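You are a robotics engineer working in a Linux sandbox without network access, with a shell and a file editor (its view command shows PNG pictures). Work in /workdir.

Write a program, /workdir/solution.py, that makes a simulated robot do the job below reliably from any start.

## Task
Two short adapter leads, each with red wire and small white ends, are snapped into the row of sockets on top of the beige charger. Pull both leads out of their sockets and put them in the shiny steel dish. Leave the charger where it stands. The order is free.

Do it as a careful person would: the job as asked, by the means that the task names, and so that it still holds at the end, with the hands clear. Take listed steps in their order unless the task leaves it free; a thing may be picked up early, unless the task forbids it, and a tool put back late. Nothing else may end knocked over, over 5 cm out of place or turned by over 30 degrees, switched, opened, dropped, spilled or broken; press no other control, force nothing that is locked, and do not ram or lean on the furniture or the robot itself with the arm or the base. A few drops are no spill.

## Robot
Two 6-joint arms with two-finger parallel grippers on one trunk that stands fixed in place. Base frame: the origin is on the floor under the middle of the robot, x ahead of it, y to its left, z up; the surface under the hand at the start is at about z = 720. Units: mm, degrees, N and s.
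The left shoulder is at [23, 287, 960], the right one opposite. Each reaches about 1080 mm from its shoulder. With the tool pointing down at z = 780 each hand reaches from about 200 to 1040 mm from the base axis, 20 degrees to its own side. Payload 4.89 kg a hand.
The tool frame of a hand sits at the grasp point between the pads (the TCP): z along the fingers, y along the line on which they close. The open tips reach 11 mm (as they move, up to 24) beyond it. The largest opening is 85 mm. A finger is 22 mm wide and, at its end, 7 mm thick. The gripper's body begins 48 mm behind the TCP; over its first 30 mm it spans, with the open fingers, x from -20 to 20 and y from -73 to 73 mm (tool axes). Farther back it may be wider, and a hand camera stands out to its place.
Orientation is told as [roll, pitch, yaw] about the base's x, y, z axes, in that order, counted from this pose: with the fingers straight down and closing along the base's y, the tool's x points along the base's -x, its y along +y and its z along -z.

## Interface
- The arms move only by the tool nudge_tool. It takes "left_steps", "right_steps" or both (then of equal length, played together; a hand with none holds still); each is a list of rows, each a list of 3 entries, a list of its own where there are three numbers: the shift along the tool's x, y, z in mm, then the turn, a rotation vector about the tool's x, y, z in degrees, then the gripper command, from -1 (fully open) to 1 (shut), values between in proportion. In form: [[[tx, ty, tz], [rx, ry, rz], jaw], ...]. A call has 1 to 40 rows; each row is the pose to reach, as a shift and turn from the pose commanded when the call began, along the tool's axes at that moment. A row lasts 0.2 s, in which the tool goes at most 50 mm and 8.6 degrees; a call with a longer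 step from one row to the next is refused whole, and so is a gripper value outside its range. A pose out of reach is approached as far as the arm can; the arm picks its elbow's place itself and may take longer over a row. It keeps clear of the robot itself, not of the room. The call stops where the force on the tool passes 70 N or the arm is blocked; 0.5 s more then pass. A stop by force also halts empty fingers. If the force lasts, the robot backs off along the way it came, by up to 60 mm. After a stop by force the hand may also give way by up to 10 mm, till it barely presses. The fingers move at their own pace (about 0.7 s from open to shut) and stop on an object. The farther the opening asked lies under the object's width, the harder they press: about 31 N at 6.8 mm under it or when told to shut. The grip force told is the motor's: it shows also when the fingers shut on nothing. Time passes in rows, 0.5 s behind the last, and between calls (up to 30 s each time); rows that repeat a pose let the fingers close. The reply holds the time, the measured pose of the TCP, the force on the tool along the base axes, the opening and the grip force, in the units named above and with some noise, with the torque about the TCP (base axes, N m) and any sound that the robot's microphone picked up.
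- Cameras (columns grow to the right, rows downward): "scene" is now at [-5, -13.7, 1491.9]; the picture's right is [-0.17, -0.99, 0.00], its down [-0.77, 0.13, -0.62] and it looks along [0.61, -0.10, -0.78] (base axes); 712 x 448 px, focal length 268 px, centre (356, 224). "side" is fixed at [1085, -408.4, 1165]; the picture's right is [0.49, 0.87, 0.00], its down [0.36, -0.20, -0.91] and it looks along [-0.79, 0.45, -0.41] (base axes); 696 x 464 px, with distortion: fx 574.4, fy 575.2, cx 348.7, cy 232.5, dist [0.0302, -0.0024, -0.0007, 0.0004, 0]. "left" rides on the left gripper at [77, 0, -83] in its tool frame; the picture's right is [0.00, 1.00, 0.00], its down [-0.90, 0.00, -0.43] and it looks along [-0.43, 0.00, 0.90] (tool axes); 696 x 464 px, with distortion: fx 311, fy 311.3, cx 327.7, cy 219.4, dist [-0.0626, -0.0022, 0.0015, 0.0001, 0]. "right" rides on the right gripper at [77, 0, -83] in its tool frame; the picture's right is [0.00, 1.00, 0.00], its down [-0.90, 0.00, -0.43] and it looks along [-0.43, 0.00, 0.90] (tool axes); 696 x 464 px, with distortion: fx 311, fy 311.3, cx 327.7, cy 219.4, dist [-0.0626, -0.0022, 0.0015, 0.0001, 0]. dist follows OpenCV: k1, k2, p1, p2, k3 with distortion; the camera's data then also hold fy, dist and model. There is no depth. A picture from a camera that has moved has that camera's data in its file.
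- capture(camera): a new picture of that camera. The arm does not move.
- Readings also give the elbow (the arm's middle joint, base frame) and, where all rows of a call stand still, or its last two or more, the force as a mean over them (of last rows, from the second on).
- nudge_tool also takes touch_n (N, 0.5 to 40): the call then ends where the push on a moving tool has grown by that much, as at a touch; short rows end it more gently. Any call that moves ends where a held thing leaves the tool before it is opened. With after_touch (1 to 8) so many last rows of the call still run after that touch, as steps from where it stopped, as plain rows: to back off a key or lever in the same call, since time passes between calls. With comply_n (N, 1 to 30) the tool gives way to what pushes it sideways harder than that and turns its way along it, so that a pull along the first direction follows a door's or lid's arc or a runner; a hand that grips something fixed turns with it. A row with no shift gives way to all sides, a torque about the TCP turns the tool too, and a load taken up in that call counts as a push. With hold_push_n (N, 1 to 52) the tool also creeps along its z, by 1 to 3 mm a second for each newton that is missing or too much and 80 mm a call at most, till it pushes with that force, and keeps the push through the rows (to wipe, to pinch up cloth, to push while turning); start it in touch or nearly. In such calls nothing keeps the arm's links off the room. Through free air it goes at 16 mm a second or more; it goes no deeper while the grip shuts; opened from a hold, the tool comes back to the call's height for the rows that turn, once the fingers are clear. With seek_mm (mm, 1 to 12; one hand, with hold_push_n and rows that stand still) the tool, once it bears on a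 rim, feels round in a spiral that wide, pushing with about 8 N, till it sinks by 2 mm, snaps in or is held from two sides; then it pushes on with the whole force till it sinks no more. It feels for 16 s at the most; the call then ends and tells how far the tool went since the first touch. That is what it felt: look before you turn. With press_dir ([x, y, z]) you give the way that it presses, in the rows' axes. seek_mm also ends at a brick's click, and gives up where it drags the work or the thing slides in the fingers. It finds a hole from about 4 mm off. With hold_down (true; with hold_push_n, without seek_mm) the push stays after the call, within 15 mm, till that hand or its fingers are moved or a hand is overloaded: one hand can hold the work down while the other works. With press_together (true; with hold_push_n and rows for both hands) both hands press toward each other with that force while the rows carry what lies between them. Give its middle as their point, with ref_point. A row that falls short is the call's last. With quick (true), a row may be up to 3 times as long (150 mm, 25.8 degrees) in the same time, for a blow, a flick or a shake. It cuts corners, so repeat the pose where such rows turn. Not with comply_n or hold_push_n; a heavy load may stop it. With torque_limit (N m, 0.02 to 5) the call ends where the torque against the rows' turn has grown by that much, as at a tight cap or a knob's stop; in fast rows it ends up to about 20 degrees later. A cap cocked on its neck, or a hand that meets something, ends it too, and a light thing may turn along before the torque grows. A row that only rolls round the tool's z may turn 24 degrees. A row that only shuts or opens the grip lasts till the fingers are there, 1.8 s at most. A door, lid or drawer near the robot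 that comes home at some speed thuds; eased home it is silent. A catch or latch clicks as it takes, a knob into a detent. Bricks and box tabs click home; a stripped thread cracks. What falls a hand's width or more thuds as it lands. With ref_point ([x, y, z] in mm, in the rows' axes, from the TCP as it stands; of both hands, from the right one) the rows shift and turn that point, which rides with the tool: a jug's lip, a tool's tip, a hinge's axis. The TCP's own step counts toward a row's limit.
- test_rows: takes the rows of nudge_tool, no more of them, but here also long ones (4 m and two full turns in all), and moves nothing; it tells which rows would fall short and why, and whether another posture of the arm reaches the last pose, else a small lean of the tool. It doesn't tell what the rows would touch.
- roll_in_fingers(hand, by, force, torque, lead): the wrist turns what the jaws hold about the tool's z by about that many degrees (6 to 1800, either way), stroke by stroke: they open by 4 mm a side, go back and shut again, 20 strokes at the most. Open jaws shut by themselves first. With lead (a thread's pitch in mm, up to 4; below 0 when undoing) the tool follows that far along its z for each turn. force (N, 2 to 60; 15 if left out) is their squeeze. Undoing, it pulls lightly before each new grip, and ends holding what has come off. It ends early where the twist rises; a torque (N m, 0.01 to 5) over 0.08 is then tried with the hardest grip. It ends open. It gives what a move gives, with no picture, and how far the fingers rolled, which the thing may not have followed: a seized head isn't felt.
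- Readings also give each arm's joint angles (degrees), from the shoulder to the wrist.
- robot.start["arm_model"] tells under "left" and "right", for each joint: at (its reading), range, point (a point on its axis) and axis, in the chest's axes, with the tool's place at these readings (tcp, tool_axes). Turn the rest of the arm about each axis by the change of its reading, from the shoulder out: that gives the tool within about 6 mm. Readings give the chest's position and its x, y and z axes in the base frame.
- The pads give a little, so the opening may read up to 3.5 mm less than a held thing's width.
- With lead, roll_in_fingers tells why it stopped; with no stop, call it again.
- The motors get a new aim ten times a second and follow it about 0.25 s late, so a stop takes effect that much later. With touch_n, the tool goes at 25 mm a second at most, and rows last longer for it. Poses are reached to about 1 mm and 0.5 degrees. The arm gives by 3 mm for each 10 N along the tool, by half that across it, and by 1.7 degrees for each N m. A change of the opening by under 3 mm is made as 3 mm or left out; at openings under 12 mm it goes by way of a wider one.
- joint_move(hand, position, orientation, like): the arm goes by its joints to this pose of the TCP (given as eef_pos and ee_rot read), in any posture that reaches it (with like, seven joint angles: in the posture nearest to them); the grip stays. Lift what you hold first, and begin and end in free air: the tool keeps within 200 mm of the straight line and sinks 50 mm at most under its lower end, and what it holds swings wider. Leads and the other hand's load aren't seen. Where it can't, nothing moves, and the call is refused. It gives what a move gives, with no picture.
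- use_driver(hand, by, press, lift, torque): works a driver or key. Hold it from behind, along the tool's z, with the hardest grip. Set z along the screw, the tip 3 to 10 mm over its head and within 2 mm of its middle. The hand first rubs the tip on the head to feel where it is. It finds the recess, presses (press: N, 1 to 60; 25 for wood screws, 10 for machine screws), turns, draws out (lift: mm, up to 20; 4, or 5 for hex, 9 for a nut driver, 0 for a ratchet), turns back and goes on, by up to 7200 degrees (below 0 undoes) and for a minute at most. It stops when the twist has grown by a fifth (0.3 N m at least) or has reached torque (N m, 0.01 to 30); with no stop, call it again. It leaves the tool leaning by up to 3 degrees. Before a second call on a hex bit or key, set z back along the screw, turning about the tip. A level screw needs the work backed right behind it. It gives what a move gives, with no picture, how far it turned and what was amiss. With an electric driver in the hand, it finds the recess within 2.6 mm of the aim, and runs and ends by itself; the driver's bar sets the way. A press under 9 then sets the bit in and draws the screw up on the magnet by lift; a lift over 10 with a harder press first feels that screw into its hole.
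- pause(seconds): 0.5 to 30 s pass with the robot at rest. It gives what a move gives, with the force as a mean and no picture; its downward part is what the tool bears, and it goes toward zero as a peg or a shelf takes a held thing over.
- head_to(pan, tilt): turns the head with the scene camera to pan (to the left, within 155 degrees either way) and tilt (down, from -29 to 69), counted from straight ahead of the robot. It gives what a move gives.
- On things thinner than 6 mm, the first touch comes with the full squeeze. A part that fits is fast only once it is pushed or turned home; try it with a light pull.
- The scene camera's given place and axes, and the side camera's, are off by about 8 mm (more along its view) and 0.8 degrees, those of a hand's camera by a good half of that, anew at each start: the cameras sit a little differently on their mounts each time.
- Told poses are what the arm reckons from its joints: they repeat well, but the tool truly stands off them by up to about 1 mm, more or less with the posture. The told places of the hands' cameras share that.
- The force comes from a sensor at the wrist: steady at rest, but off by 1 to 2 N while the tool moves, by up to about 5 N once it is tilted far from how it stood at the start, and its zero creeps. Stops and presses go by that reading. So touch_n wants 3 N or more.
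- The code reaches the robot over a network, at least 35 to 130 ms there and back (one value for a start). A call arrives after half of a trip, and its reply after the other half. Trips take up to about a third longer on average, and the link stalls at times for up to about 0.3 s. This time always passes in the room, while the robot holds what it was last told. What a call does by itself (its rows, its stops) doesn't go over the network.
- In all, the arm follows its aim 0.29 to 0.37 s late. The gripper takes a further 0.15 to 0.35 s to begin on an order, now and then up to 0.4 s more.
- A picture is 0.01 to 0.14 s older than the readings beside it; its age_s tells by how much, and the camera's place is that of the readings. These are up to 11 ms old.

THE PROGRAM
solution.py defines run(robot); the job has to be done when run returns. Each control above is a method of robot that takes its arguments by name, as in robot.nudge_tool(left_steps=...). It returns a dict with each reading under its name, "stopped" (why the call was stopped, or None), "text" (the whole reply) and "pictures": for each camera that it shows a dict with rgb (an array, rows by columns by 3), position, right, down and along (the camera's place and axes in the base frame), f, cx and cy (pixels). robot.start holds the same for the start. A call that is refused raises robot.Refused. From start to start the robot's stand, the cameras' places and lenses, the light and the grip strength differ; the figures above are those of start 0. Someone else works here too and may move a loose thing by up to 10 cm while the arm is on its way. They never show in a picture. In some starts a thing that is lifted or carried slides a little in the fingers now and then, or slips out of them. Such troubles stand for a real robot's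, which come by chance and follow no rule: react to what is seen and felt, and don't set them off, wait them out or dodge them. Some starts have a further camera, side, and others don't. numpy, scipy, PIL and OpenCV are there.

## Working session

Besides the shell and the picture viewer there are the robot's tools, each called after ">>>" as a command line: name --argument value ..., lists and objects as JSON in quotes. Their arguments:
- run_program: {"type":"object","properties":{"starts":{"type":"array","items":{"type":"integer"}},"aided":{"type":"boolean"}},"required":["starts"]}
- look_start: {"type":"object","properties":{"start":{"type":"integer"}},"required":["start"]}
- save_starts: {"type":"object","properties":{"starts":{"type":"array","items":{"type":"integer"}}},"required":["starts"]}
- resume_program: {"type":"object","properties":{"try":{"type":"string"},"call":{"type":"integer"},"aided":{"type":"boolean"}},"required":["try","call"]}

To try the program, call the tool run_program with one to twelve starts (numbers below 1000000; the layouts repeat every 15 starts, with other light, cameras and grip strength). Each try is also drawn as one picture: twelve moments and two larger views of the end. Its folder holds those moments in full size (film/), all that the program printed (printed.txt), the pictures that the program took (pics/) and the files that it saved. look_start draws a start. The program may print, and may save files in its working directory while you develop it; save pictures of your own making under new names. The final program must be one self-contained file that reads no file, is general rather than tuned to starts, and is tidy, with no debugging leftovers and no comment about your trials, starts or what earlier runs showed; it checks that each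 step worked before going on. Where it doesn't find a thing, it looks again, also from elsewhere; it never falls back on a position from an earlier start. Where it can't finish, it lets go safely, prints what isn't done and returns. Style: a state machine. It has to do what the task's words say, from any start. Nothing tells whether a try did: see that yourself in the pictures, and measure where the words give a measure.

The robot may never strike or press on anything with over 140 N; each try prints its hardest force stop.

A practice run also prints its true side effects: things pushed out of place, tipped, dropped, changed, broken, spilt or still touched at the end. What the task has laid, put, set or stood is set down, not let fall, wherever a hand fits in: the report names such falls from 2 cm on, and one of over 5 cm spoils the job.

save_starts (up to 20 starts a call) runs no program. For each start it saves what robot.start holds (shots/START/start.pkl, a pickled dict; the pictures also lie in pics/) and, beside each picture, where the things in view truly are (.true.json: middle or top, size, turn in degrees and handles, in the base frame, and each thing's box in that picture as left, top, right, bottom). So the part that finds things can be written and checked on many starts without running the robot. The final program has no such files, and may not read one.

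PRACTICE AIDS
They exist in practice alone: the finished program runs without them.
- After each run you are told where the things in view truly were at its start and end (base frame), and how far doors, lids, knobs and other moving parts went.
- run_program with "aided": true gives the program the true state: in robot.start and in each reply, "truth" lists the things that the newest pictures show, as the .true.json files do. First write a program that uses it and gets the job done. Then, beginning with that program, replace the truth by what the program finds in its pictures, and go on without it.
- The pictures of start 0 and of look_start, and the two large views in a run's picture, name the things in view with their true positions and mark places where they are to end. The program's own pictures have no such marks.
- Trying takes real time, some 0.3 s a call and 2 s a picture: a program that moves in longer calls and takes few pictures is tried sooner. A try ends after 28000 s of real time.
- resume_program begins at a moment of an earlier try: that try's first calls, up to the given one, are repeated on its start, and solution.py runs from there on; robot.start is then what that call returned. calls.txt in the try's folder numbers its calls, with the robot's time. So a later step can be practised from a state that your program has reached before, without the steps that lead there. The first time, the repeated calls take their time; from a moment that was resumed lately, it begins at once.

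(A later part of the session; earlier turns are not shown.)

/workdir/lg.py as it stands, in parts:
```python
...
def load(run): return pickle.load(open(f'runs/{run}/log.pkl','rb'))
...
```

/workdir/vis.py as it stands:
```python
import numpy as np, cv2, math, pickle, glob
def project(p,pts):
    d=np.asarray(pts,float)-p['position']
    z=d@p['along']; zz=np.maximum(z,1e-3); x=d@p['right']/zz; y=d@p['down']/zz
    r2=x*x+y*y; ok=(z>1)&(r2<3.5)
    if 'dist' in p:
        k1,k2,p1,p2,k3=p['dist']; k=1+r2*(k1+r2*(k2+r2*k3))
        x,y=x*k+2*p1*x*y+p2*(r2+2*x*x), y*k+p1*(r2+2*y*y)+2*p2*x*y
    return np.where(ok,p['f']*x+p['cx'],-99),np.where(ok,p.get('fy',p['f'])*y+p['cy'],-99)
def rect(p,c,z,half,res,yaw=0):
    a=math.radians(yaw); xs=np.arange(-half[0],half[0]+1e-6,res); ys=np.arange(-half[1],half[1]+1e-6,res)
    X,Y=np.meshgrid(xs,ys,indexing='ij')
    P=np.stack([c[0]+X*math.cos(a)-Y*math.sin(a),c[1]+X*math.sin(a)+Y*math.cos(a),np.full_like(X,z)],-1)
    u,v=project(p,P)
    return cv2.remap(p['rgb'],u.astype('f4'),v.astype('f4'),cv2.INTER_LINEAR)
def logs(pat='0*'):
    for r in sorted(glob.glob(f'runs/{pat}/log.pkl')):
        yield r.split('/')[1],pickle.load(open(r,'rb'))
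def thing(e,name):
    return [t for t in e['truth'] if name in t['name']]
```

View /workdir/v/a.png

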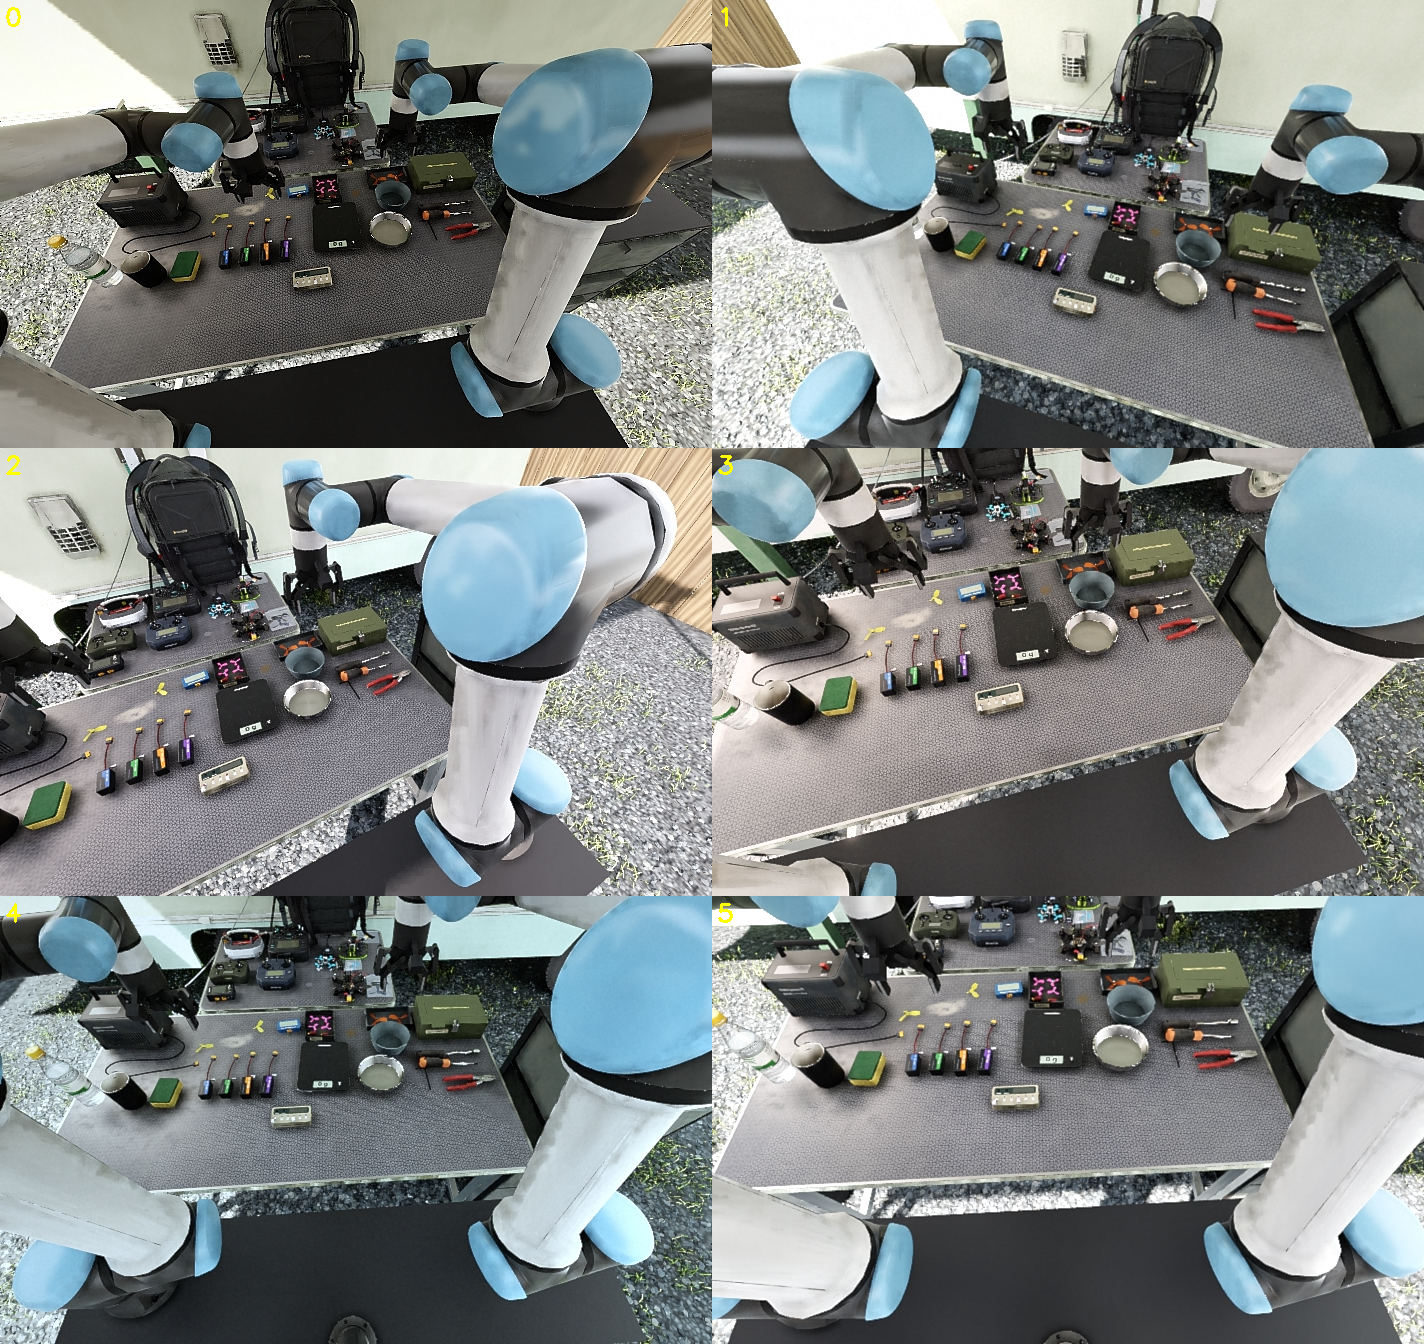

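View /workdir/v/b.png

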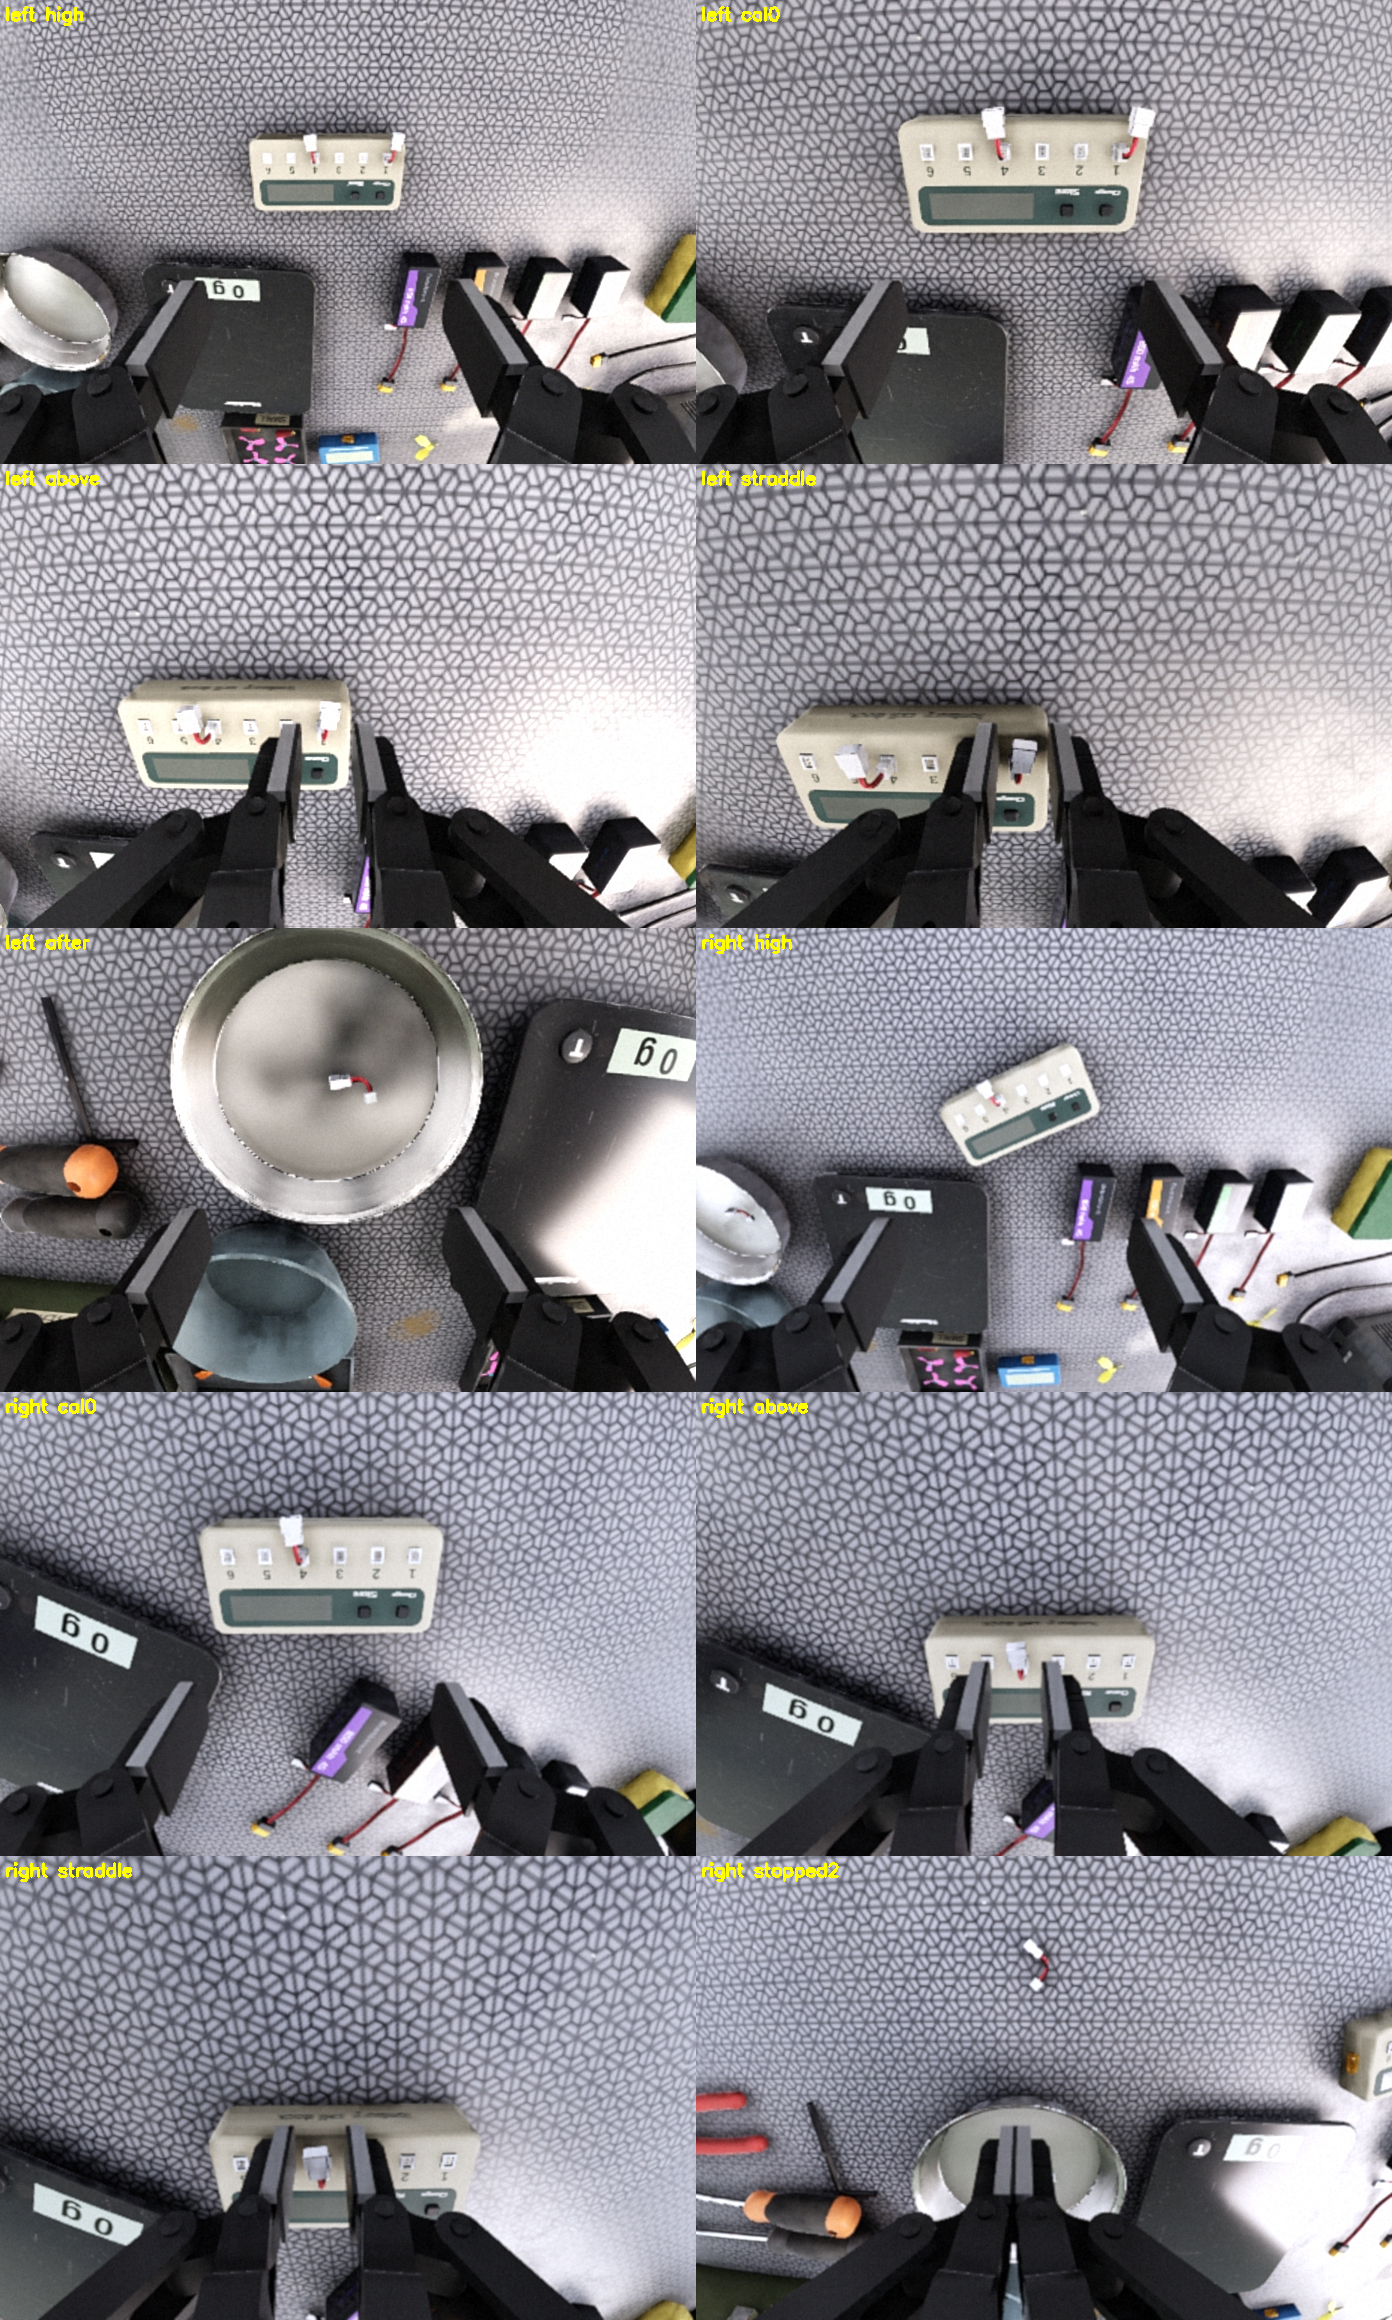

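```bash
mkdir -p /workdir/src && cd /workdir && cat > avg.py <<'E'
import numpy as np, cv2, math
from vis import *
# average of aligned charger views, to check the drawn model against
def rounded(img,res,half,u0,u1,v0,v1,r,val):
    V,U=np.meshgrid(np.arange(-half[0],half[0]+1e-6,res),np.arange(-half[1],half[1]+1e-6,res),indexing='ij')
    du=np.abs(U-(u0+u1)/2)-((u1-u0)/2-r); dv=np.abs(V-(v0+v1)/2)-((v1-v0)/2-r)
    d=np.hypot(np.maximum(du,0),np.maximum(dv,0))+np.minimum(np.maximum(du,dv),0)-r
    a=np.clip(.5-d/res,0,1); img+=a*(val-img)
res=.25; half=(36,66)
T=np.full((int(2*half[0]/res)+1,int(2*half[1]/res)+1),95,'f4')
for a in [(-58,58,-28.3,28.3,6,216),(-52.2,52.2,1.6+1,23+1,5,80),(-46.5,5,6.4,20.2,1,112)]+[(u-3.5,u+3.5,11.5,18.5,1,54) for u in (22,42)]: rounded(T,res,half,*a)
acc=[];
for name,L in logs('0*'):
    for e in L[1:]:
        if e['tag']=='cal0':
            ch=thing(e,'beige')[0]
            im=rect(e['pic'],ch['centre'],746,(56,86),res,ch['yaw']+90); g=cv2.cvtColor(im,cv2.COLOR_RGB2GRAY).astype('f4')
            m=cv2.matchTemplate(g,T,cv2.TM_CCOEFF_NORMED); _,s,_,loc=cv2.minMaxLoc(m)
            W=np.array([[1,0,loc[0]],[0,1,loc[1]]],'f4')
            cc,W=cv2.findTransformECC(T,g,W,cv2.MOTION_AFFINE,(3,50,1e-5),None,5)
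            acc.append(cv2.warpAffine(im,W,T.shape[::-1],flags=cv2.INTER_LINEAR|cv2.WARP_INVERSE_MAP).astype('f4'))
A=np.mean(acc,0); print(len(acc))
A=cv2.resize(A,None,fx=2.5,fy=2.5,interpolation=cv2.INTER_CUBIC); A=np.clip(A,0,255).astype('u1')[:,:,::-1].copy()
for u in range(-60,61,10):
    x=int((u+66)*10+1); cv2.line(A,(x,0),(x,12),(0,255,255)); cv2.putText(A,str(u),(x,25),0,.4,(0,255,255))
for v in range(-30,31,5):
    y=int((v+36)*10+1); cv2.line(A,(0,y),(12,y),(0,255,255)); cv2.putText(A,str(v),(14,y+4),0,.4,(0,255,255))
cv2.imwrite('v/a.png',A)
g=cv2.cvtColor(np.mean(acc,0),cv2.COLOR_RGB2GRAY)
for u in (-27,-49,9,22):
    print(u,np.round(g[::2,int((u+66)/res)]).astype(int).tolist())
for v in (-15,15):
    print(v,np.round(g[int((v+36)/res),::2]).astype(int).tolist())
E
python avg.py
```

```text
21
-27 [60, 62, 68, 75, 79, 81, 81, 79, 78, 83, 92, 103, 120, 133, 136, 143, 163, 183, 196, 204, 209, 210, 210, 209, 209, 209, 208, 207, 206, 204, 203, 201, 200, 199, 196, 195, 200, 217, 228, 224, 207, 187, 170, 168, 170, 166, 163, 170, 182, 202, 224, 232, 220, 204, 198, 201, 202, 188, 159, 147, 168, 185, 176, 156, 162, 172, 165, 166, 187, 208, 215, 215, 214, 215, 216, 216, 205, 166, 110, 76, 70, 71, 71, 71, 75, 86, 99, 105, 106, 105, 105, 105, 105, 106, 105, 106, 106, 105, 105, 105, 106, 106, 107, 106, 106, 107, 107, 107, 107, 108, 109, 108, 102, 91, 82, 79, 79, 78, 80, 100, 148, 193, 218, 221, 221, 221, 221, 214, 188, 149, 126, 123, 126, 126, 118, 107, 95, 84, 78, 76, 78, 85, 98, 111, 125]
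-49 [85, 86, 88, 88, 88, 88, 87, 84, 79, 75, 74, 83, 101, 123, 142, 157, 173, 189, 200, 209, 213, 215, 215, 215, 214, 214, 214, 213, 212, 212, 211, 209, 209, 209, 208, 206, 206, 207, 208, 208, 207, 206, 205, 204, 203, 204, 205, 205, 206, 207, 208, 209, 209, 210, 210, 211, 211, 212, 212, 212, 213, 214, 214, 214, 214, 215, 215, 215, 215, 215, 215, 215, 215, 216, 217, 218, 214, 189, 139, 96, 81, 81, 82, 83, 83, 83, 83, 83, 83, 83, 83, 82, 82, 83, 83, 84, 84, 83, 83, 82, 82, 82, 81, 81, 80, 80, 79, 78, 78, 78, 77, 77, 77, 77, 77, 76, 74, 75, 87, 124, 174, 208, 220, 221, 220, 221, 222, 213, 182, 136, 113, 111, 114, 114, 110, 104, 97, 88, 77, 71, 72, 80, 92, 103, 111]
9 [80, 87, 93, 92, 82, 67, 51, 40, 44, 57, 74, 95, 117, 131, 135, 142, 161, 180, 193, 202, 208, 211, 211, 211, 212, 212, 211, 211, 210, 209, 208, 207, 206, 203, 200, 198, 203, 217, 225, 218, 205, 189, 173, 166, 163, 157, 155, 162, 172, 189, 211, 224, 219, 208, 202, 203, 202, 187, 163, 155, 171, 184, 178, 175, 181, 176, 158, 158, 185, 209, 215, 215, 215, 215, 216, 217, 207, 170, 119, 87, 80, 81, 82, 83, 83, 83, 83, 83, 82, 82, 82, 82, 82, 82, 82, 82, 81, 80, 79, 79, 78, 78, 79, 79, 79, 79, 80, 80, 80, 80, 80, 80, 80, 80, 80, 79, 78, 77, 80, 100, 148, 195, 218, 221, 221, 221, 220, 214, 190, 153, 118, 95, 88, 97, 114, 127, 132, 127, 115, 105, 106, 118, 135, 147, 152]
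22 [86, 91, 95, 95, 87, 72, 54, 42, 45, 57, 74, 93, 116, 130, 135, 140, 159, 179, 192, 200, 207, 210, 211, 211, 211, 211, 211, 211, 211, 210, 210, 209, 209, 208, 206, 204, 203, 202, 201, 201, 199, 198, 198, 198, 197, 198, 199, 200, 201, 203, 205, 206, 207, 208, 209, 210, 210, 211, 211, 212, 212, 213, 214, 214, 213, 214, 214, 214, 214, 214, 215, 215, 215, 216, 217, 217, 207, 171, 119, 88, 102, 149, 191, 201, 199, 194, 167, 118, 85, 74, 72, 71, 70, 68, 67, 62, 52, 37, 30, 33, 41, 48, 51, 51, 51, 50, 50, 50, 50, 51, 57, 67, 76, 78, 79, 79, 80, 79, 82, 103, 149, 194, 216, 220, 219, 220, 220, 214, 190, 150, 112, 89, 81, 91, 109, 124, 131, 128, 117, 107, 106, 118, 134, 144, 145]
-15 [133, 140, 140, 132, 118, 100, 87, 88, 98, 110, 117, 118, 116, 112, 111, 128, 165, 196, 209, 212, 213, 213, 212, 212, 212, 212, 211, 211, 211, 210, 208, 206, 205, 203, 205, 217, 230, 228, 218, 213, 207, 192, 182, 186, 199, 215, 225, 219, 203, 194, 194, 198, 201, 202, 204, 205, 206, 207, 208, 209, 209, 210, 210, 210, 209, 208, 206, 204, 202, 200, 202, 213, 227, 229, 219, 210, 200, 183, 170, 177, 194, 209, 225, 227, 209, 190, 181, 183, 186, 188, 190, 192, 192, 191, 190, 189, 187, 183, 178, 171, 165, 160, 155, 152, 148, 144, 137, 123, 113, 117, 130, 150, 169, 179, 183, 183, 185, 195, 201, 194, 175, 162, 163, 167, 171, 175, 178, 182, 186, 189, 192, 195, 198, 200, 200, 200, 199, 197, 196, 193, 190, 188, 188, 200, 224, 233, 223, 202, 187, 177, 173, 178, 188, 202, 220, 224, 211, 198, 195, 198, 201, 202, 204, 206, 207, 206, 206, 206, 205, 204, 205, 205, 205, 205, 204, 201, 198, 194, 194, 204, 223, 233, 222, 206, 193, 179, 176, 186, 197, 211, 228, 235, 221, 205, 200, 201, 203, 204, 205, 205, 205, 205, 206, 206, 206, 205, 204, 201, 197, 192, 189, 186, 183, 181, 178, 178, 187, 194, 193, 192, 190, 187, 189, 194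, 195, 193, 195, 204, 204, 198, 193, 183, 167, 153, 152, 161, 173, 188, 198, 201, 201, 201, 201, 202, 205, 209, 209, 191, 161, 144, 138, 130, 119, 113, 114, 125, 141, 155, 163, 166, 167, 168, 169, 167, 160]
15 [122, 120, 129, 141, 148, 143, 130, 111, 99, 98, 106, 112, 113, 108, 101, 105, 141, 190, 212, 216, 216, 216, 216, 217, 218, 216, 197, 151, 101, 81, 81, 82, 83, 82, 81, 80, 79, 80, 89, 101, 107, 108, 108, 108, 107, 107, 107, 107, 107, 107, 107, 107, 107, 107, 108, 108, 108, 108, 107, 107, 106, 106, 106, 106, 106, 106, 105, 106, 106, 106, 106, 106, 106, 106, 106, 107, 106, 106, 107, 107, 107, 107, 107, 107, 107, 107, 107, 107, 107, 107, 107, 107, 107, 107, 107, 107, 107, 107, 107, 107, 107, 106, 106, 106, 107, 107, 106, 106, 106, 107, 107, 107, 107, 106, 107, 107, 107, 106, 107, 106, 106, 106, 106, 106, 106, 106, 106, 106, 106, 106, 106, 106, 106, 106, 106, 106, 107, 107, 107, 108, 108, 104, 95, 85, 80, 79, 79, 79, 79, 79, 79, 79, 79, 78, 78, 78, 77, 76, 76, 75, 74, 73, 71, 70, 68, 67, 65, 64, 61, 51, 37, 33, 41, 49, 51, 51, 51, 51, 51, 51, 50, 50, 53, 61, 68, 71, 72, 73, 73, 74, 74, 75, 75, 76, 77, 78, 79, 79, 78, 78, 78, 77, 75, 74, 72, 71, 69, 68, 63, 47, 31, 30, 40, 50, 55, 56, 56, 56, 56, 56, 56, 55, 57, 64, 72, 76, 78, 79, 79, 80, 80, 81, 82, 82, 81, 82, 100, 142, 189, 209, 212, 212, 212, 212, 213, 216, 214, 197, 162, 138, 138, 145, 144, 134, 121, 115, 116, 123, 130, 134, 133, 127, 119, 110, 106]
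```

View /workdir/v/a.png

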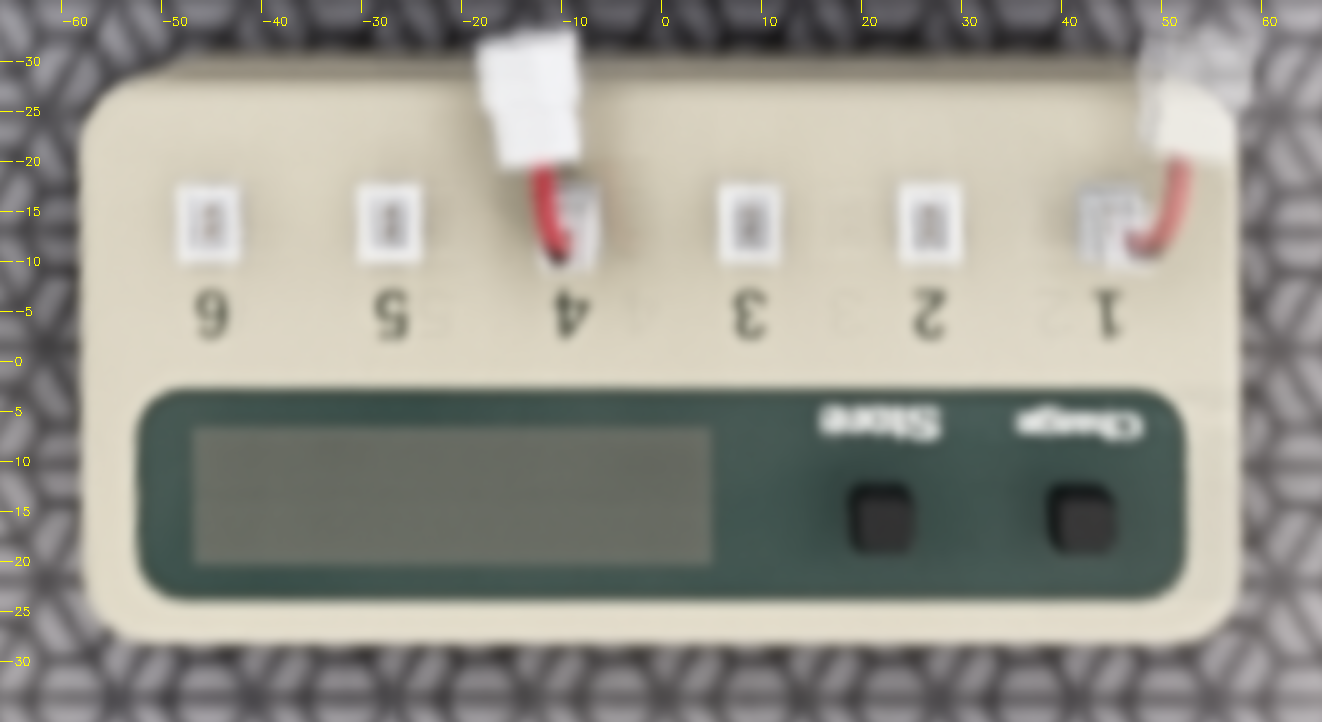

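```bash
cd /workdir && cat > src/a_head.py <<'E'
"""Pull both adapter leads out of the charger and lay them in the steel dish.

One hand holds the charger down while the other draws a lead straight up, carries
it low along the robot's side of the bench and sets it down in the dish.  Things
are found in pictures that are redrawn as seen from straight above.
Units: mm, degrees, N.
"""
import math
from collections import namedtuple

import cv2
import numpy as np
from scipy.optimize import least_squares
from scipy.spatial.transform import Rotation

BENCH_Z = 720.0

# The charger in its own frame: u along the row of sockets, v toward the display.
CHARGER_HALF_U, CHARGER_HALF_V = 59.0, 29.0
CHARGER_TOP = BENCH_Z + 26.0
SOCKETS_U, SOCKETS_V = (45.0, 27.0, 9.0, -9.0, -27.0, -45.0), -14.3
KEYS_U, KEYS_V = (22.0, 42.0), 15.0

DISH_RIM_R, DISH_RIM_Z = 74.0, BENCH_Z + 42.0
DISH_FLOOR_R, DISH_FLOOR_Z = 57.0, BENCH_Z + 12.0

LEAD_COUNT = 2
WIRE_HEIGHT = 17.0          # of a plugged lead's wire over the charger's top
E
cat > src/b_geom.py <<'E'


# ---------------------------------------------------------------- geometry

def direction(angle):
    """Level unit vector at this angle from the base's x axis."""
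    return np.array([math.cos(math.radians(angle)), math.sin(math.radians(angle))])


def wrapped(angle, period=360.0):
    return (angle + period / 2) % period - period / 2


def tool_axes(roll, pitch, yaw):
    turn = Rotation.from_euler("xyz", [roll, pitch, yaw], degrees=True)
    return turn.as_matrix() @ np.diag([-1.0, 1.0, -1.0])


class Frame(namedtuple("Frame", "x y yaw")):
    """A level frame whose v axis points along yaw and whose u axis lies to the left of it."""

    @property
    def centre(self):
        return np.array([self.x, self.y])

    def point(self, u, v):
        return (self.centre + np.multiply.outer(v, direction(self.yaw))
                + np.multiply.outer(u, direction(self.yaw + 90)))

    def local(self, xy):
        offset = np.asarray(xy) - self.centre
        return offset @ direction(self.yaw + 90), offset @ direction(self.yaw)


class View:
    """A picture with its camera; mount is the camera's shift and turn from its told place."""

    def __init__(self, picture, mount=np.zeros(6)):
        self.picture = picture
        axes = np.array([picture["right"], picture["down"], picture["along"]], float).T
        self.position = np.array(picture["position"], float) + axes @ mount[:3]
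        self.axes = axes @ Rotation.from_rotvec(mount[3:], degrees=True).as_matrix()

    def pixels(self, xy, z):
        """Columns and rows at which level points at height z show; negative if out of sight."""
        picture = self.picture
        ray = (xy - self.position[:2]) @ self.axes[:2] + (z - self.position[2]) * self.axes[2]
        depth = np.maximum(ray[..., 2], 1e-3)
        x, y = ray[..., 0] / depth, ray[..., 1] / depth
        r2 = x * x + y * y
        k1, k2, p1, p2, k3 = picture.get("dist", np.zeros(5))
        radial = 1 + r2 * (k1 + r2 * (k2 + r2 * k3))
        column = picture["f"] * (x * radial + 2 * p1 * x * y + p2 * (r2 + 2 * x * x))
        row = picture.get("fy", picture["f"]) * (y * radial + p1 * (r2 + 2 * y * y) + 2 * p2 * x * y)
        pixels = np.stack([column + picture["cx"], row + picture["cy"]], -1)
        return np.where((r2 < 3.5)[..., None], pixels, -9.0)


def grid(half_u, half_v, step):
    """u (along columns) and v (along rows) of each cell of a plan."""
    columns, rows = round(half_u / step), round(half_v / step)
    return np.meshgrid(np.arange(-columns, columns + 1) * step, np.arange(-rows, rows + 1) * step)


class Plan:
    """What a view shows of the level plane at height z, redrawn from straight above."""

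    def __init__(self, view, frame, z, half_u, half_v, step):
        self.step = step
        self.u, self.v = grid(half_u, half_v, step)
        self.xy = frame.point(self.u, self.v)
        rgb = view.picture["rgb"].astype(np.float32)
        pixels = view.pixels(self.xy, z).astype(np.float32)
        self.seen = np.all((pixels >= 0) & (pixels <= np.array(rgb.shape[1::-1]) - 1), -1)
        pixels_a_cell = step * view.picture["f"] / np.linalg.norm(view.position - [frame.x, frame.y, z])
        if pixels_a_cell > 1.2:
            rgb = cv2.GaussianBlur(rgb, (0, 0), 0.4 * pixels_a_cell)
        self.rgb = cv2.remap(rgb, pixels, None, cv2.INTER_LINEAR)
        self.rgb[~self.seen] = rgb.mean((0, 1))
        self.grey = self.rgb.mean(-1)

    def smoothed(self, image, mm):
        return cv2.GaussianBlur(image, (0, 0), mm / self.step)
E
cat > src/c_charger.py <<'E'


# ---------------------------------------------------------------- the charger

def charger_drawing(u, v, step):
    """Grey levels of the charger's top, and of the bench around it, at these places."""
    shapes = [(0, 0, 58.2, 28.3, 6, 212), (0, 13.4, 52.3, 10.6, 5, 80), (-20.9, 13.4, 25.9, 6.7, 0.5, 107)]
    for key_u in KEYS_U:
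        shapes += [(key_u, KEYS_V + 0.5, 3.4, 3.6, 1, 50), (key_u, 6.2, 6.2, 1.4, 0.5, 180)]
    for socket_u in SOCKETS_U:
        shapes += [(socket_u, -13.9, 3.2, 3.9, 0.3, 230), (socket_u, -13.9, 1.6, 2.4, 0.3, 165),
                   (socket_u, -4.8, 1.6, 2.4, 0.8, 165)]
    image = np.full(u.shape, 95, np.float32)
    for mid_u, mid_v, half_u, half_v, radius, grey in shapes:
        du, dv = np.abs(u - mid_u) - half_u + radius, np.abs(v - mid_v) - half_v + radius
        outside = np.hypot(np.maximum(du, 0), np.maximum(dv, 0)) + np.minimum(np.maximum(du, dv), 0) - radius
        image += np.clip(0.5 - outside / step, 0, 1) * (grey - image)
    return image


def spot_charger(view, near, span):
    """The charger's frame to a few mm, sought within span of near; None if it isn't seen."""
    step = 2.0
    plan = Plan(view, Frame(*near, 0), CHARGER_TOP, span + 76, span + 76, step)
    grey = plan.smoothed(plan.grey, 1.5)
    cells = Frame(0, 0, 0).point(*grid(76, 76, step))
    best_score, best = 0.0, None
    for yaw in range(-180, 180, 5):
        u, v = Frame(0, 0, yaw).local(cells)
        drawing = plan.smoothed(charger_drawing(u, v, step), 2.0)
        inside = ((np.abs(u) < CHARGER_HALF_U + 8) & (np.abs(v) < CHARGER_HALF_V + 8)).astype(np.float32)
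        _, score, _, (column, row) = cv2.minMaxLoc(masked_correlation(grey, drawing, inside))
        if score > best_score:
            middle = len(drawing) // 2
            best_score, best = score, Frame(*plan.xy[row + middle, column + middle], yaw)
    spot_charger.score = best_score
    return best if best_score > 0.66 else None


def masked_correlation(image, drawing, inside):
    count = inside.sum()
    drawing = (drawing - (drawing * inside).sum() / count) * inside
    image = image - image.mean()
    total = cv2.matchTemplate(image, inside, cv2.TM_CCORR)
    spread = cv2.matchTemplate(image * image, inside, cv2.TM_CCORR) - total * total / count
    return cv2.matchTemplate(image, drawing, cv2.TM_CCORR) / np.sqrt((spread + 25 * count) * (drawing ** 2).sum())


MARKS_U, MARKS_V = np.array([-50.0, 50.0]), np.array([12.0, 12.0])


def charger_marks(view, near):
    """Pixels of the two ends of the charger's dark panel in a close view; None if not seen."""
    frame = spot_charger(view, near, 40)
    if frame is None:
        return None
    step = 0.4
    plan = Plan(view, frame, CHARGER_TOP, 68, 38, step)
    drawing = charger_drawing(plan.u, plan.v, step)
    inside = ((np.abs(plan.u) < 64) & (plan.v > -9) & (plan.v < 33)).astype(np.uint8)
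    warp = np.eye(2, 3, dtype=np.float32)
    try:
        for blur in (2.0, 0.5):
            score, warp = cv2.findTransformECC(
                plan.smoothed(plan.grey, blur), plan.smoothed(drawing, math.hypot(blur, 0.5)), warp,
                cv2.MOTION_AFFINE, (cv2.TERM_CRITERIA_COUNT | cv2.TERM_CRITERIA_EPS, 50, 1e-5), inside, 1)
    except cv2.error:
        return None
    charger_marks.score = score
    if score < 0.8:
        return None
    corner = np.array([plan.u[0, 0], plan.v[0, 0]])
    cells = (np.stack([MARKS_U, MARKS_V], -1) - corner) / step
    found = np.linalg.solve(warp[:, :2], (cells - warp[:, 2]).T).T * step + corner
    return view.pixels(frame.point(*found.T), CHARGER_TOP)


def fit_charger(sightings, near, mount=None):
    """The charger's frame from (picture, marks) pairs; the camera's mount too unless it is given.

    Returns the frame, the mount and the largest miss in pixels.
    """
    def misses(values):
        marks = Frame(*values[:3]).point(MARKS_U, MARKS_V)
        shift = values[3:] if mount is None else mount
        return np.ravel([View(picture, shift).pixels(marks, CHARGER_TOP) - seen for picture, seen in sightings])

    def cost(values):
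        return np.r_[misses(values) / 0.4, values[3:6] / 4.0, values[6:] / 0.4]

    values = least_squares(cost, np.r_[near, np.zeros(6 if mount is None else 0)]).x
    return Frame(*values[:3]), values[3:] if mount is None else mount, np.abs(misses(values)).max()
E
cat > mk.sh <<'E'
cat src/[a-z]_*.py > build.py
E
sh mk.sh; cat > t1.py <<'E'
import pickle,time,json,numpy as np
from build import *
for s in range(20):
    d=pickle.load(open(f'shots/{s}/start.pkl','rb'))
    tr=json.load(open(f'shots/{s}/pics/000_scene.true.json'))
    tr=tr if isinstance(tr,list) else tr[list(tr)[0]]
    ch=[t for t in tr if t['name'].startswith('beige')]
    out=[]
    for c in d['pictures']:
        t=time.time(); f=spot_charger(View(d['pictures'][c]),(550,0),400)
        out.append((c,round(spot_charger.score,2),None if f is None else np.round(f).astype(int).tolist(),round(time.time()-t,1)))
    print(s,ch[0]['centre'] if ch else None,out)
E
python t1.py
```

```text
Traceback (most recent call last):
  File "/workdir/t1.py", line 7, in <module>
    ch=[t for t in tr if t['name'].startswith('beige')]
                   ^^
TypeError: 'float' object is not iterable
```

```bash
cd /workdir && head -c 900 shots/0/pics/000_scene.true.json; python -c "
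import pickle
d=pickle.load(open('shots/0/start.pkl','rb')); print(d.keys()); p=d['pictures']['left']; print({k:type(v) for k,v in p.items()})"
```

```text
{"time_s": 0.0, "things": [{"name": "red adapter lead", "centre": [396.0, 39.0, 758.0], "size": [9.0, 24.0, 19.0], "yaw": -90.0, "tilt": 0, "foot_top_z": [748.0, 767.0]}, {"name": "steel parts dish", "centre": [555.0, -235.0, 741.0], "size": [150.0, 146.0, 42.0], "yaw": -90.0, "tilt": 0, "foot_top_z": [720.0, 762.0], "box": [369, 212, 412, 248]}, {"name": "red adapter lead", "centre": [396.0, 97.0, 756.0], "size": [9.0, 24.0, 16.0], "yaw": -90.0, "tilt": 0, "foot_top_z": [748.0, 764.0]}, {"name": "grey wash bowl", "centre": [713.0, -285.0, 747.0], "size": [140.0, 136.0, 53.0], "yaw": -90.0, "tilt": 0, "foot_top_z": [720.0, 773.0], "box": [375, 181, 411, 212]}, {"name": "purple flight battery", "centre": [551.0, 132.0, 733.0], "size": [96.0, 35.0, 27.0], "yaw": -4.0, "tilt": 0, "foot_top_z": [720.0, 747.0], "box": [279, 238, 292, 263]}, {"name": "orange flight battery", "centre": [551.0, dict_keys(['stopped', 'text', 'clock', 'left_eef_pos', 'left_ee_rot', 'left_ft_force', 'left_wrist_torque', 'left_opening', 'left_grip_force', 'left_joint angles', 'left_elbow', 'right_eef_pos', 'right_ee_rot', 'right_ft_force', 'right_wrist_torque', 'right_opening', 'right_grip_force', 'right_joint angles', 'right_elbow', 'chest position', 'chest axes', 'head pan, tilt', 'pictures', 'arm_model'])
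{'position': <class 'numpy.ndarray'>, 'right': <class 'numpy.ndarray'>, 'down': <class 'numpy.ndarray'>, 'along': <class 'numpy.ndarray'>, 'f': <class 'float'>, 'cx': <class 'float'>, 'cy': <class 'float'>, 'fy': <class 'float'>, 'dist': <class 'numpy.ndarray'>, 'model': <class 'str'>, 'age_s': <class 'float'>, 'rgb': <class 'numpy.ndarray'>}
```

```bash
cd /workdir && sed -i "s/tr=tr if isinstance.*/tr=tr['things']/" t1.py && python t1.py
```

```text
0 [420.0, 50.0, 733.0] [('scene', 0.92, [400, 56, 0], 1.6), ('right', 0.73, [942, -26, -55], 1.6), ('left', 0.85, [422, 50, 0], 1.5), ('side', 0.82, [410, 48, 0], 1.6)]
1 None [('scene', 0.94, [458, 146, 0], 1.5), ('right', 0.81, [466, 154, 0], 1.4), ('left', 0.62, None, 1.6), ('side', 0.8, [478, 148, 0], 1.6)]
2 None [('scene', 0.9, [492, 108, 0], 1.6), ('right', 0.79, [474, 102, 0], 1.5), ('left', 0.85, [462, 100, 0], 1.8), ('side', 0.73, [478, 98, 0], 1.5)]
3 None [('scene', 0.93, [430, 46, 0], 1.8), ('right', 0.79, [948, 72, -50], 1.5), ('left', 0.87, [414, 48, 0], 1.4), ('side', 0.74, [426, 44, 0], 1.7)]
4 None [('scene', 0.94, [466, 156, 0], 1.7), ('right', 0.72, [950, 90, -55], 1.4), ('left', 0.8, [470, 146, 0], 1.6), ('side', 0.68, [776, -366, -175], 1.5)]
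5 None [('scene', 0.93, [464, 104, 0], 1.6), ('right', 0.69, [898, -364, 55], 1.4), ('left', 0.86, [470, 100, 0], 1.4), ('side', 0.71, [458, 106, 0], 1.5)]
6 [420.0, 50.0, 733.0] [('scene', 0.93, [412, 46, 0], 1.6), ('right', 0.69, [486, 32, -175], 1.4), ('left', 0.77, [412, 50, 0], 1.6), ('side', 0.82, [420, 48, 0], 1.5)]
7 None [('scene', 0.91, [474, 156, 0], 1.6), ('right', 0.8, [474, 146, 0], 1.4), ('left', 0.69, [518, 106, 165], 1.6), ('side', 0.72, [472, 154, 0], 1.6)]
8 None [('scene', 0.89, [500, 116, 0], 1.6), ('right', 0.81, [872, 112, -50], 1.5), ('left', 0.65, None, 1.6), ('side', 0.74, [468, 94, 0], 1.7)]
9 [470.0, 150.0, 733.0] [('scene', 0.9, [452, 142, 0], 1.6), ('right', 0.85, [472, 148, 0], 1.7), ('left', 0.84, [466, 148, 0], 1.6), ('side', 0.65, None, 1.6)]
10 None [('scene', 0.93, [460, 106, 0], 1.7), ('right', 0.84, [466, 96, 0], 1.6), ('left', 0.72, [520, 260, -180], 1.8), ('side', 0.83, [492, 72, 0], 1.9)]
11 None [('scene', 0.91, [480, 154, 0], 1.9), ('right', 0.85, [480, 148, 0], 1.8), ('left', 0.69, [926, 106, 50], 1.8), ('side', 0.81, [482, 144, 0], 1.8)]
12 None [('scene', 0.92, [470, 94, 0], 1.8), ('right', 0.74, [920, 58, -50], 1.7), ('left', 0.64, None, 1.8), ('side', 0.68, [690, -240, -35], 1.8)]
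13 None [('scene', 0.94, [472, 118, 0], 1.9), ('right', 0.68, [538, 18, -180], 1.7), ('left', 0.63, None, 1.8), ('side', 0.69, [950, -374, -140], 1.8)]
14 [470.0, 100.0, 733.0] [('scene', 0.93, [466, 106, 0], 1.9), ('right', 0.84, [470, 104, 0], 1.8), ('left', 0.88, [476, 96, 0], 1.8), ('side', 0.81, [472, 98, 0], 1.9)]
15 None [('scene', 0.91, [428, 34, 0], 1.9), ('right', 0.7, [950, -100, -50], 1.8), ('left', 0.74, [946, 378, -55], 1.9), ('side', 0.8, [428, 48, 0], 1.8)]
16 [470.0, 150.0, 733.0] [('scene', 0.92, [454, 156, 0], 1.9), ('right', 0.82, [476, 154, 0], 1.9), ('left', 0.83, [466, 148, 0], 1.8), ('side', 0.7, [412, 130, -180], 1.8)]
17 [470.0, 100.0, 733.0] [('scene', 0.92, [476, 106, 0], 1.7), ('right', 0.84, [470, 104, 0], 1.8), ('left', 0.86, [466, 100, 0], 1.9), ('side', 0.75, [456, 110, 0], 1.8)]
18 None [('scene', 0.91, [430, 62, 0], 1.9), ('right', 0.67, [572, -146, 85], 1.8), ('left', 0.73, [950, -102, 50], 1.9), ('side', 0.84, [422, 40, 0], 1.8)]
19 None [('scene', 0.92, [490, 144, 0], 1.9), ('right', 0.82, [466, 150, 0], 1.9), ('left', 0.74, [950, 26, 50], 1.9), ('side', 0.69, [182, 186, -180], 1.8)]
```

```bash
cd /workdir && cat > t2.py <<'E'
import pickle,time,json,numpy as np
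from build import *
from vis import logs,thing
np.set_printoptions(precision=1,suppress=True,linewidth=200)
errs=[]
for name,L in logs('0*'):
    for cam in ('left','right'):
        E=[e for e in L[1:] if e['cam']==cam and e['tag'] in('high','cal-50','cal50','cal0')]
        if len(E)<4: continue
        ch=thing(E[0],'beige')[0]; c=np.array(ch['centre'][:2])
        S=[];sc=[]
        for e in E:
            m=charger_marks(View(e['pic']),c+[5,-8]); sc.append((round(spot_charger.score,2),round(charger_marks.score,2)))
            if m is not None: S.append((e['pic'],m))
        f,mount,miss=fit_charger(S,[*c,0])
        err=np.array(f)-[*c,ch['yaw']+90]; errs.append(err)
        a=[e for e in L[1:] if e['cam']==cam and e['tag']=='above'][0]
        m=charger_marks(View(a['pic'],mount),c)
        ab=None if m is None else np.array(fit_charger([(a['pic'],m)],f,mount)[0])-f
        print(name,cam,err,mount,round(miss,2),sc,ab,round(spot_charger.score,2),round(charger_marks.score,2))
print(np.mean(errs,0),np.std(errs,0))
E
python t2.py
```

```text
007_start1 left [-1.4  0.8 -0.1] [ 1.   0.5  2.7 -0.5  0.4  0.1] 0.28 [(0.92, 0.98), (0.86, 0.97), (0.82, 0.95), (0.87, 0.97)] [-0.2 -0.7  0.3] 0.82 0.81
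007_start1 right [-1.3  1.1  0.1] [-2.8 -1.7  4.6 -0.5  0.  -0. ] 0.26 [(0.94, 0.98), (0.9, 0.97), (0.88, 0.95), (0.9, 0.97)] None 0.83 0.8
008_start2 left [-1.7 -1.2  0.1] [-4.2 -0.5  8.2 -0.5  0.2  0. ] 0.23 [(0.89, 0.97), (0.79, 0.95), (0.8, 0.95), (0.8, 0.96)] [-0.2  0.   0.1] 0.86 0.85
008_start2 right [-0.7 -1.  -0. ] [-1.1 -1.3  2.7  0.1  0.  -0. ] 0.11 [(0.94, 0.97), (0.89, 0.96), (0.87, 0.95), (0.92, 0.97)] None 0.81 0.76
008_start3 left [-1.3 -0.8  0.2] [-2.3  1.5  5.6 -0.2  0.4  0.1] 0.36 [(0.91, 0.98), (0.83, 0.96), (0.8, 0.94), (0.84, 0.96)] [-0.1  0.2  0.2] 0.84 0.83
008_start4 left [-1.   0.   0.2] [-1.8 -0.5  8.2  0.4  0.3  0. ] 0.32 [(0.87, 0.98), (0.78, 0.96), (0.77, 0.95), (0.78, 0.96)] [0.1 0.1 0.2] 0.86 0.85
008_start4 right [-1.1  0.2  0.2] [ 0.3 -2.6  5.4 -0.2  0.   0. ] 0.52 [(0.92, 0.98), (0.86, 0.97), (0.84, 0.94), (0.88, 0.97)] None 0.82 0.77
008_start5 left [0.9 0.5 0.3] [-0.9 -0.1  3.2 -0.2  0.1 -0. ] 0.36 [(0.91, 0.97), (0.86, 0.96), (0.82, 0.95), (0.87, 0.96)] [-0.2 -0.2  0.3] 0.84 0.82
008_start5 right [-0.2  1.2 -0.6] [-5.3  1.2 -6.4  0.3  0.4  0.1] 0.31 [(0.95, 0.98), (0.9, 0.98), (0.85, 0.96), (0.9, 0.97)] None 0.82 0.76
008_start6 left [-0.1  0.2 -0.5] [ 1.   6.6  1.2 -0.3  0.3 -0. ] 0.41 [(0.92, 0.97), (0.87, 0.96), (0.82, 0.94), (0.87, 0.95)] None 0.81 0.76
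008_start6 right [-1.   0.2  0. ] [-5.  -1.8 -4.4 -0.3  0.   0. ] 0.22 [(0.92, 0.97), (0.9, 0.96), (0.83, 0.93), (0.9, 0.96)] None 0.78 0.73
008_start7 left [ 0.1  0.1 -0.3] [ 0.  -1.9 -1.8 -0.2  0.4  0.1] 0.33 [(0.92, 0.97), (0.88, 0.96), (0.81, 0.93), (0.88, 0.96)] [-0.6 -0.7  0.3] 0.85 0.83
008_start7 right [-0.2  1.6 -0.2] [ 3.6 -2.9  5.3 -0.   0.7  0.1] 0.35 [(0.92, 0.97), (0.87, 0.96), (0.82, 0.93), (0.87, 0.95)] None 0.79 0.74
008_start8 left [-0.8 -1.6 -0.5] [-1.8 -1.5  3.8  0.2  0.4  0.1] 0.22 [(0.91, 0.97), (0.84, 0.96), (0.79, 0.95), (0.85, 0.96)] [-0.7 -0.2  0.2] 0.87 0.86
008_start8 right [-1.  -0.8  0.1] [-2.3 -1.2 14.4 -0.3  0.1  0.1] 0.35 [(0.84, 0.98), (0.74, 0.98), (0.74, 0.96), (0.75, 0.73)] None 0.8 0.77
008_start9 left [-1.7  0.2  0.1] [ 0.4 -0.5  9.2 -0.1  0.1 -0. ] 0.48 [(0.88, 0.97), (0.78, 0.96), (0.77, 0.94), (0.77, 0.95)] [-0.2 -0.1  0.1] 0.84 0.83
010_start3 left [-1.4 -0.5  0.3] [-2.1  2.1  5.6  0.   0.4  0.1] 0.29 [(0.91, 0.97), (0.84, 0.96), (0.81, 0.94), (0.84, 0.96)] None 0.71 0.66
010_start3 right [-0.8  0.4 -0.4] [-4.6 -4.7  6.4 -0.1  0.2  0. ] 0.27 [(0.91, 0.98), (0.83, 0.97), (0.81, 0.94), (0.85, 0.96)] None 0.63 0.96
010_start5 left [0.9 0.6 0.2] [-0.9 -0.2  3.2 -0.2  0.1  0. ] 0.27 [(0.91, 0.97), (0.86, 0.96), (0.82, 0.95), (0.87, 0.96)] None 0.75 0.7
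010_start9 left [-1.8  0.2  0.1] [ 0.4 -0.7  9.2 -0.1  0.1 -0. ] 0.35 [(0.87, 0.97), (0.78, 0.96), (0.78, 0.94), (0.77, 0.95)] None 0.75 0.69
010_start9 right [-1.1 -0.6  0.3] [ 2.6 -5.2  5.8 -0.1  0.3 -0. ] 0.31 [(0.92, 0.98), (0.85, 0.97), (0.83, 0.95), (0.85, 0.96)] None 0.64 0.96
[-0.8  0.  -0. ] [0.8 0.8 0.3]
```

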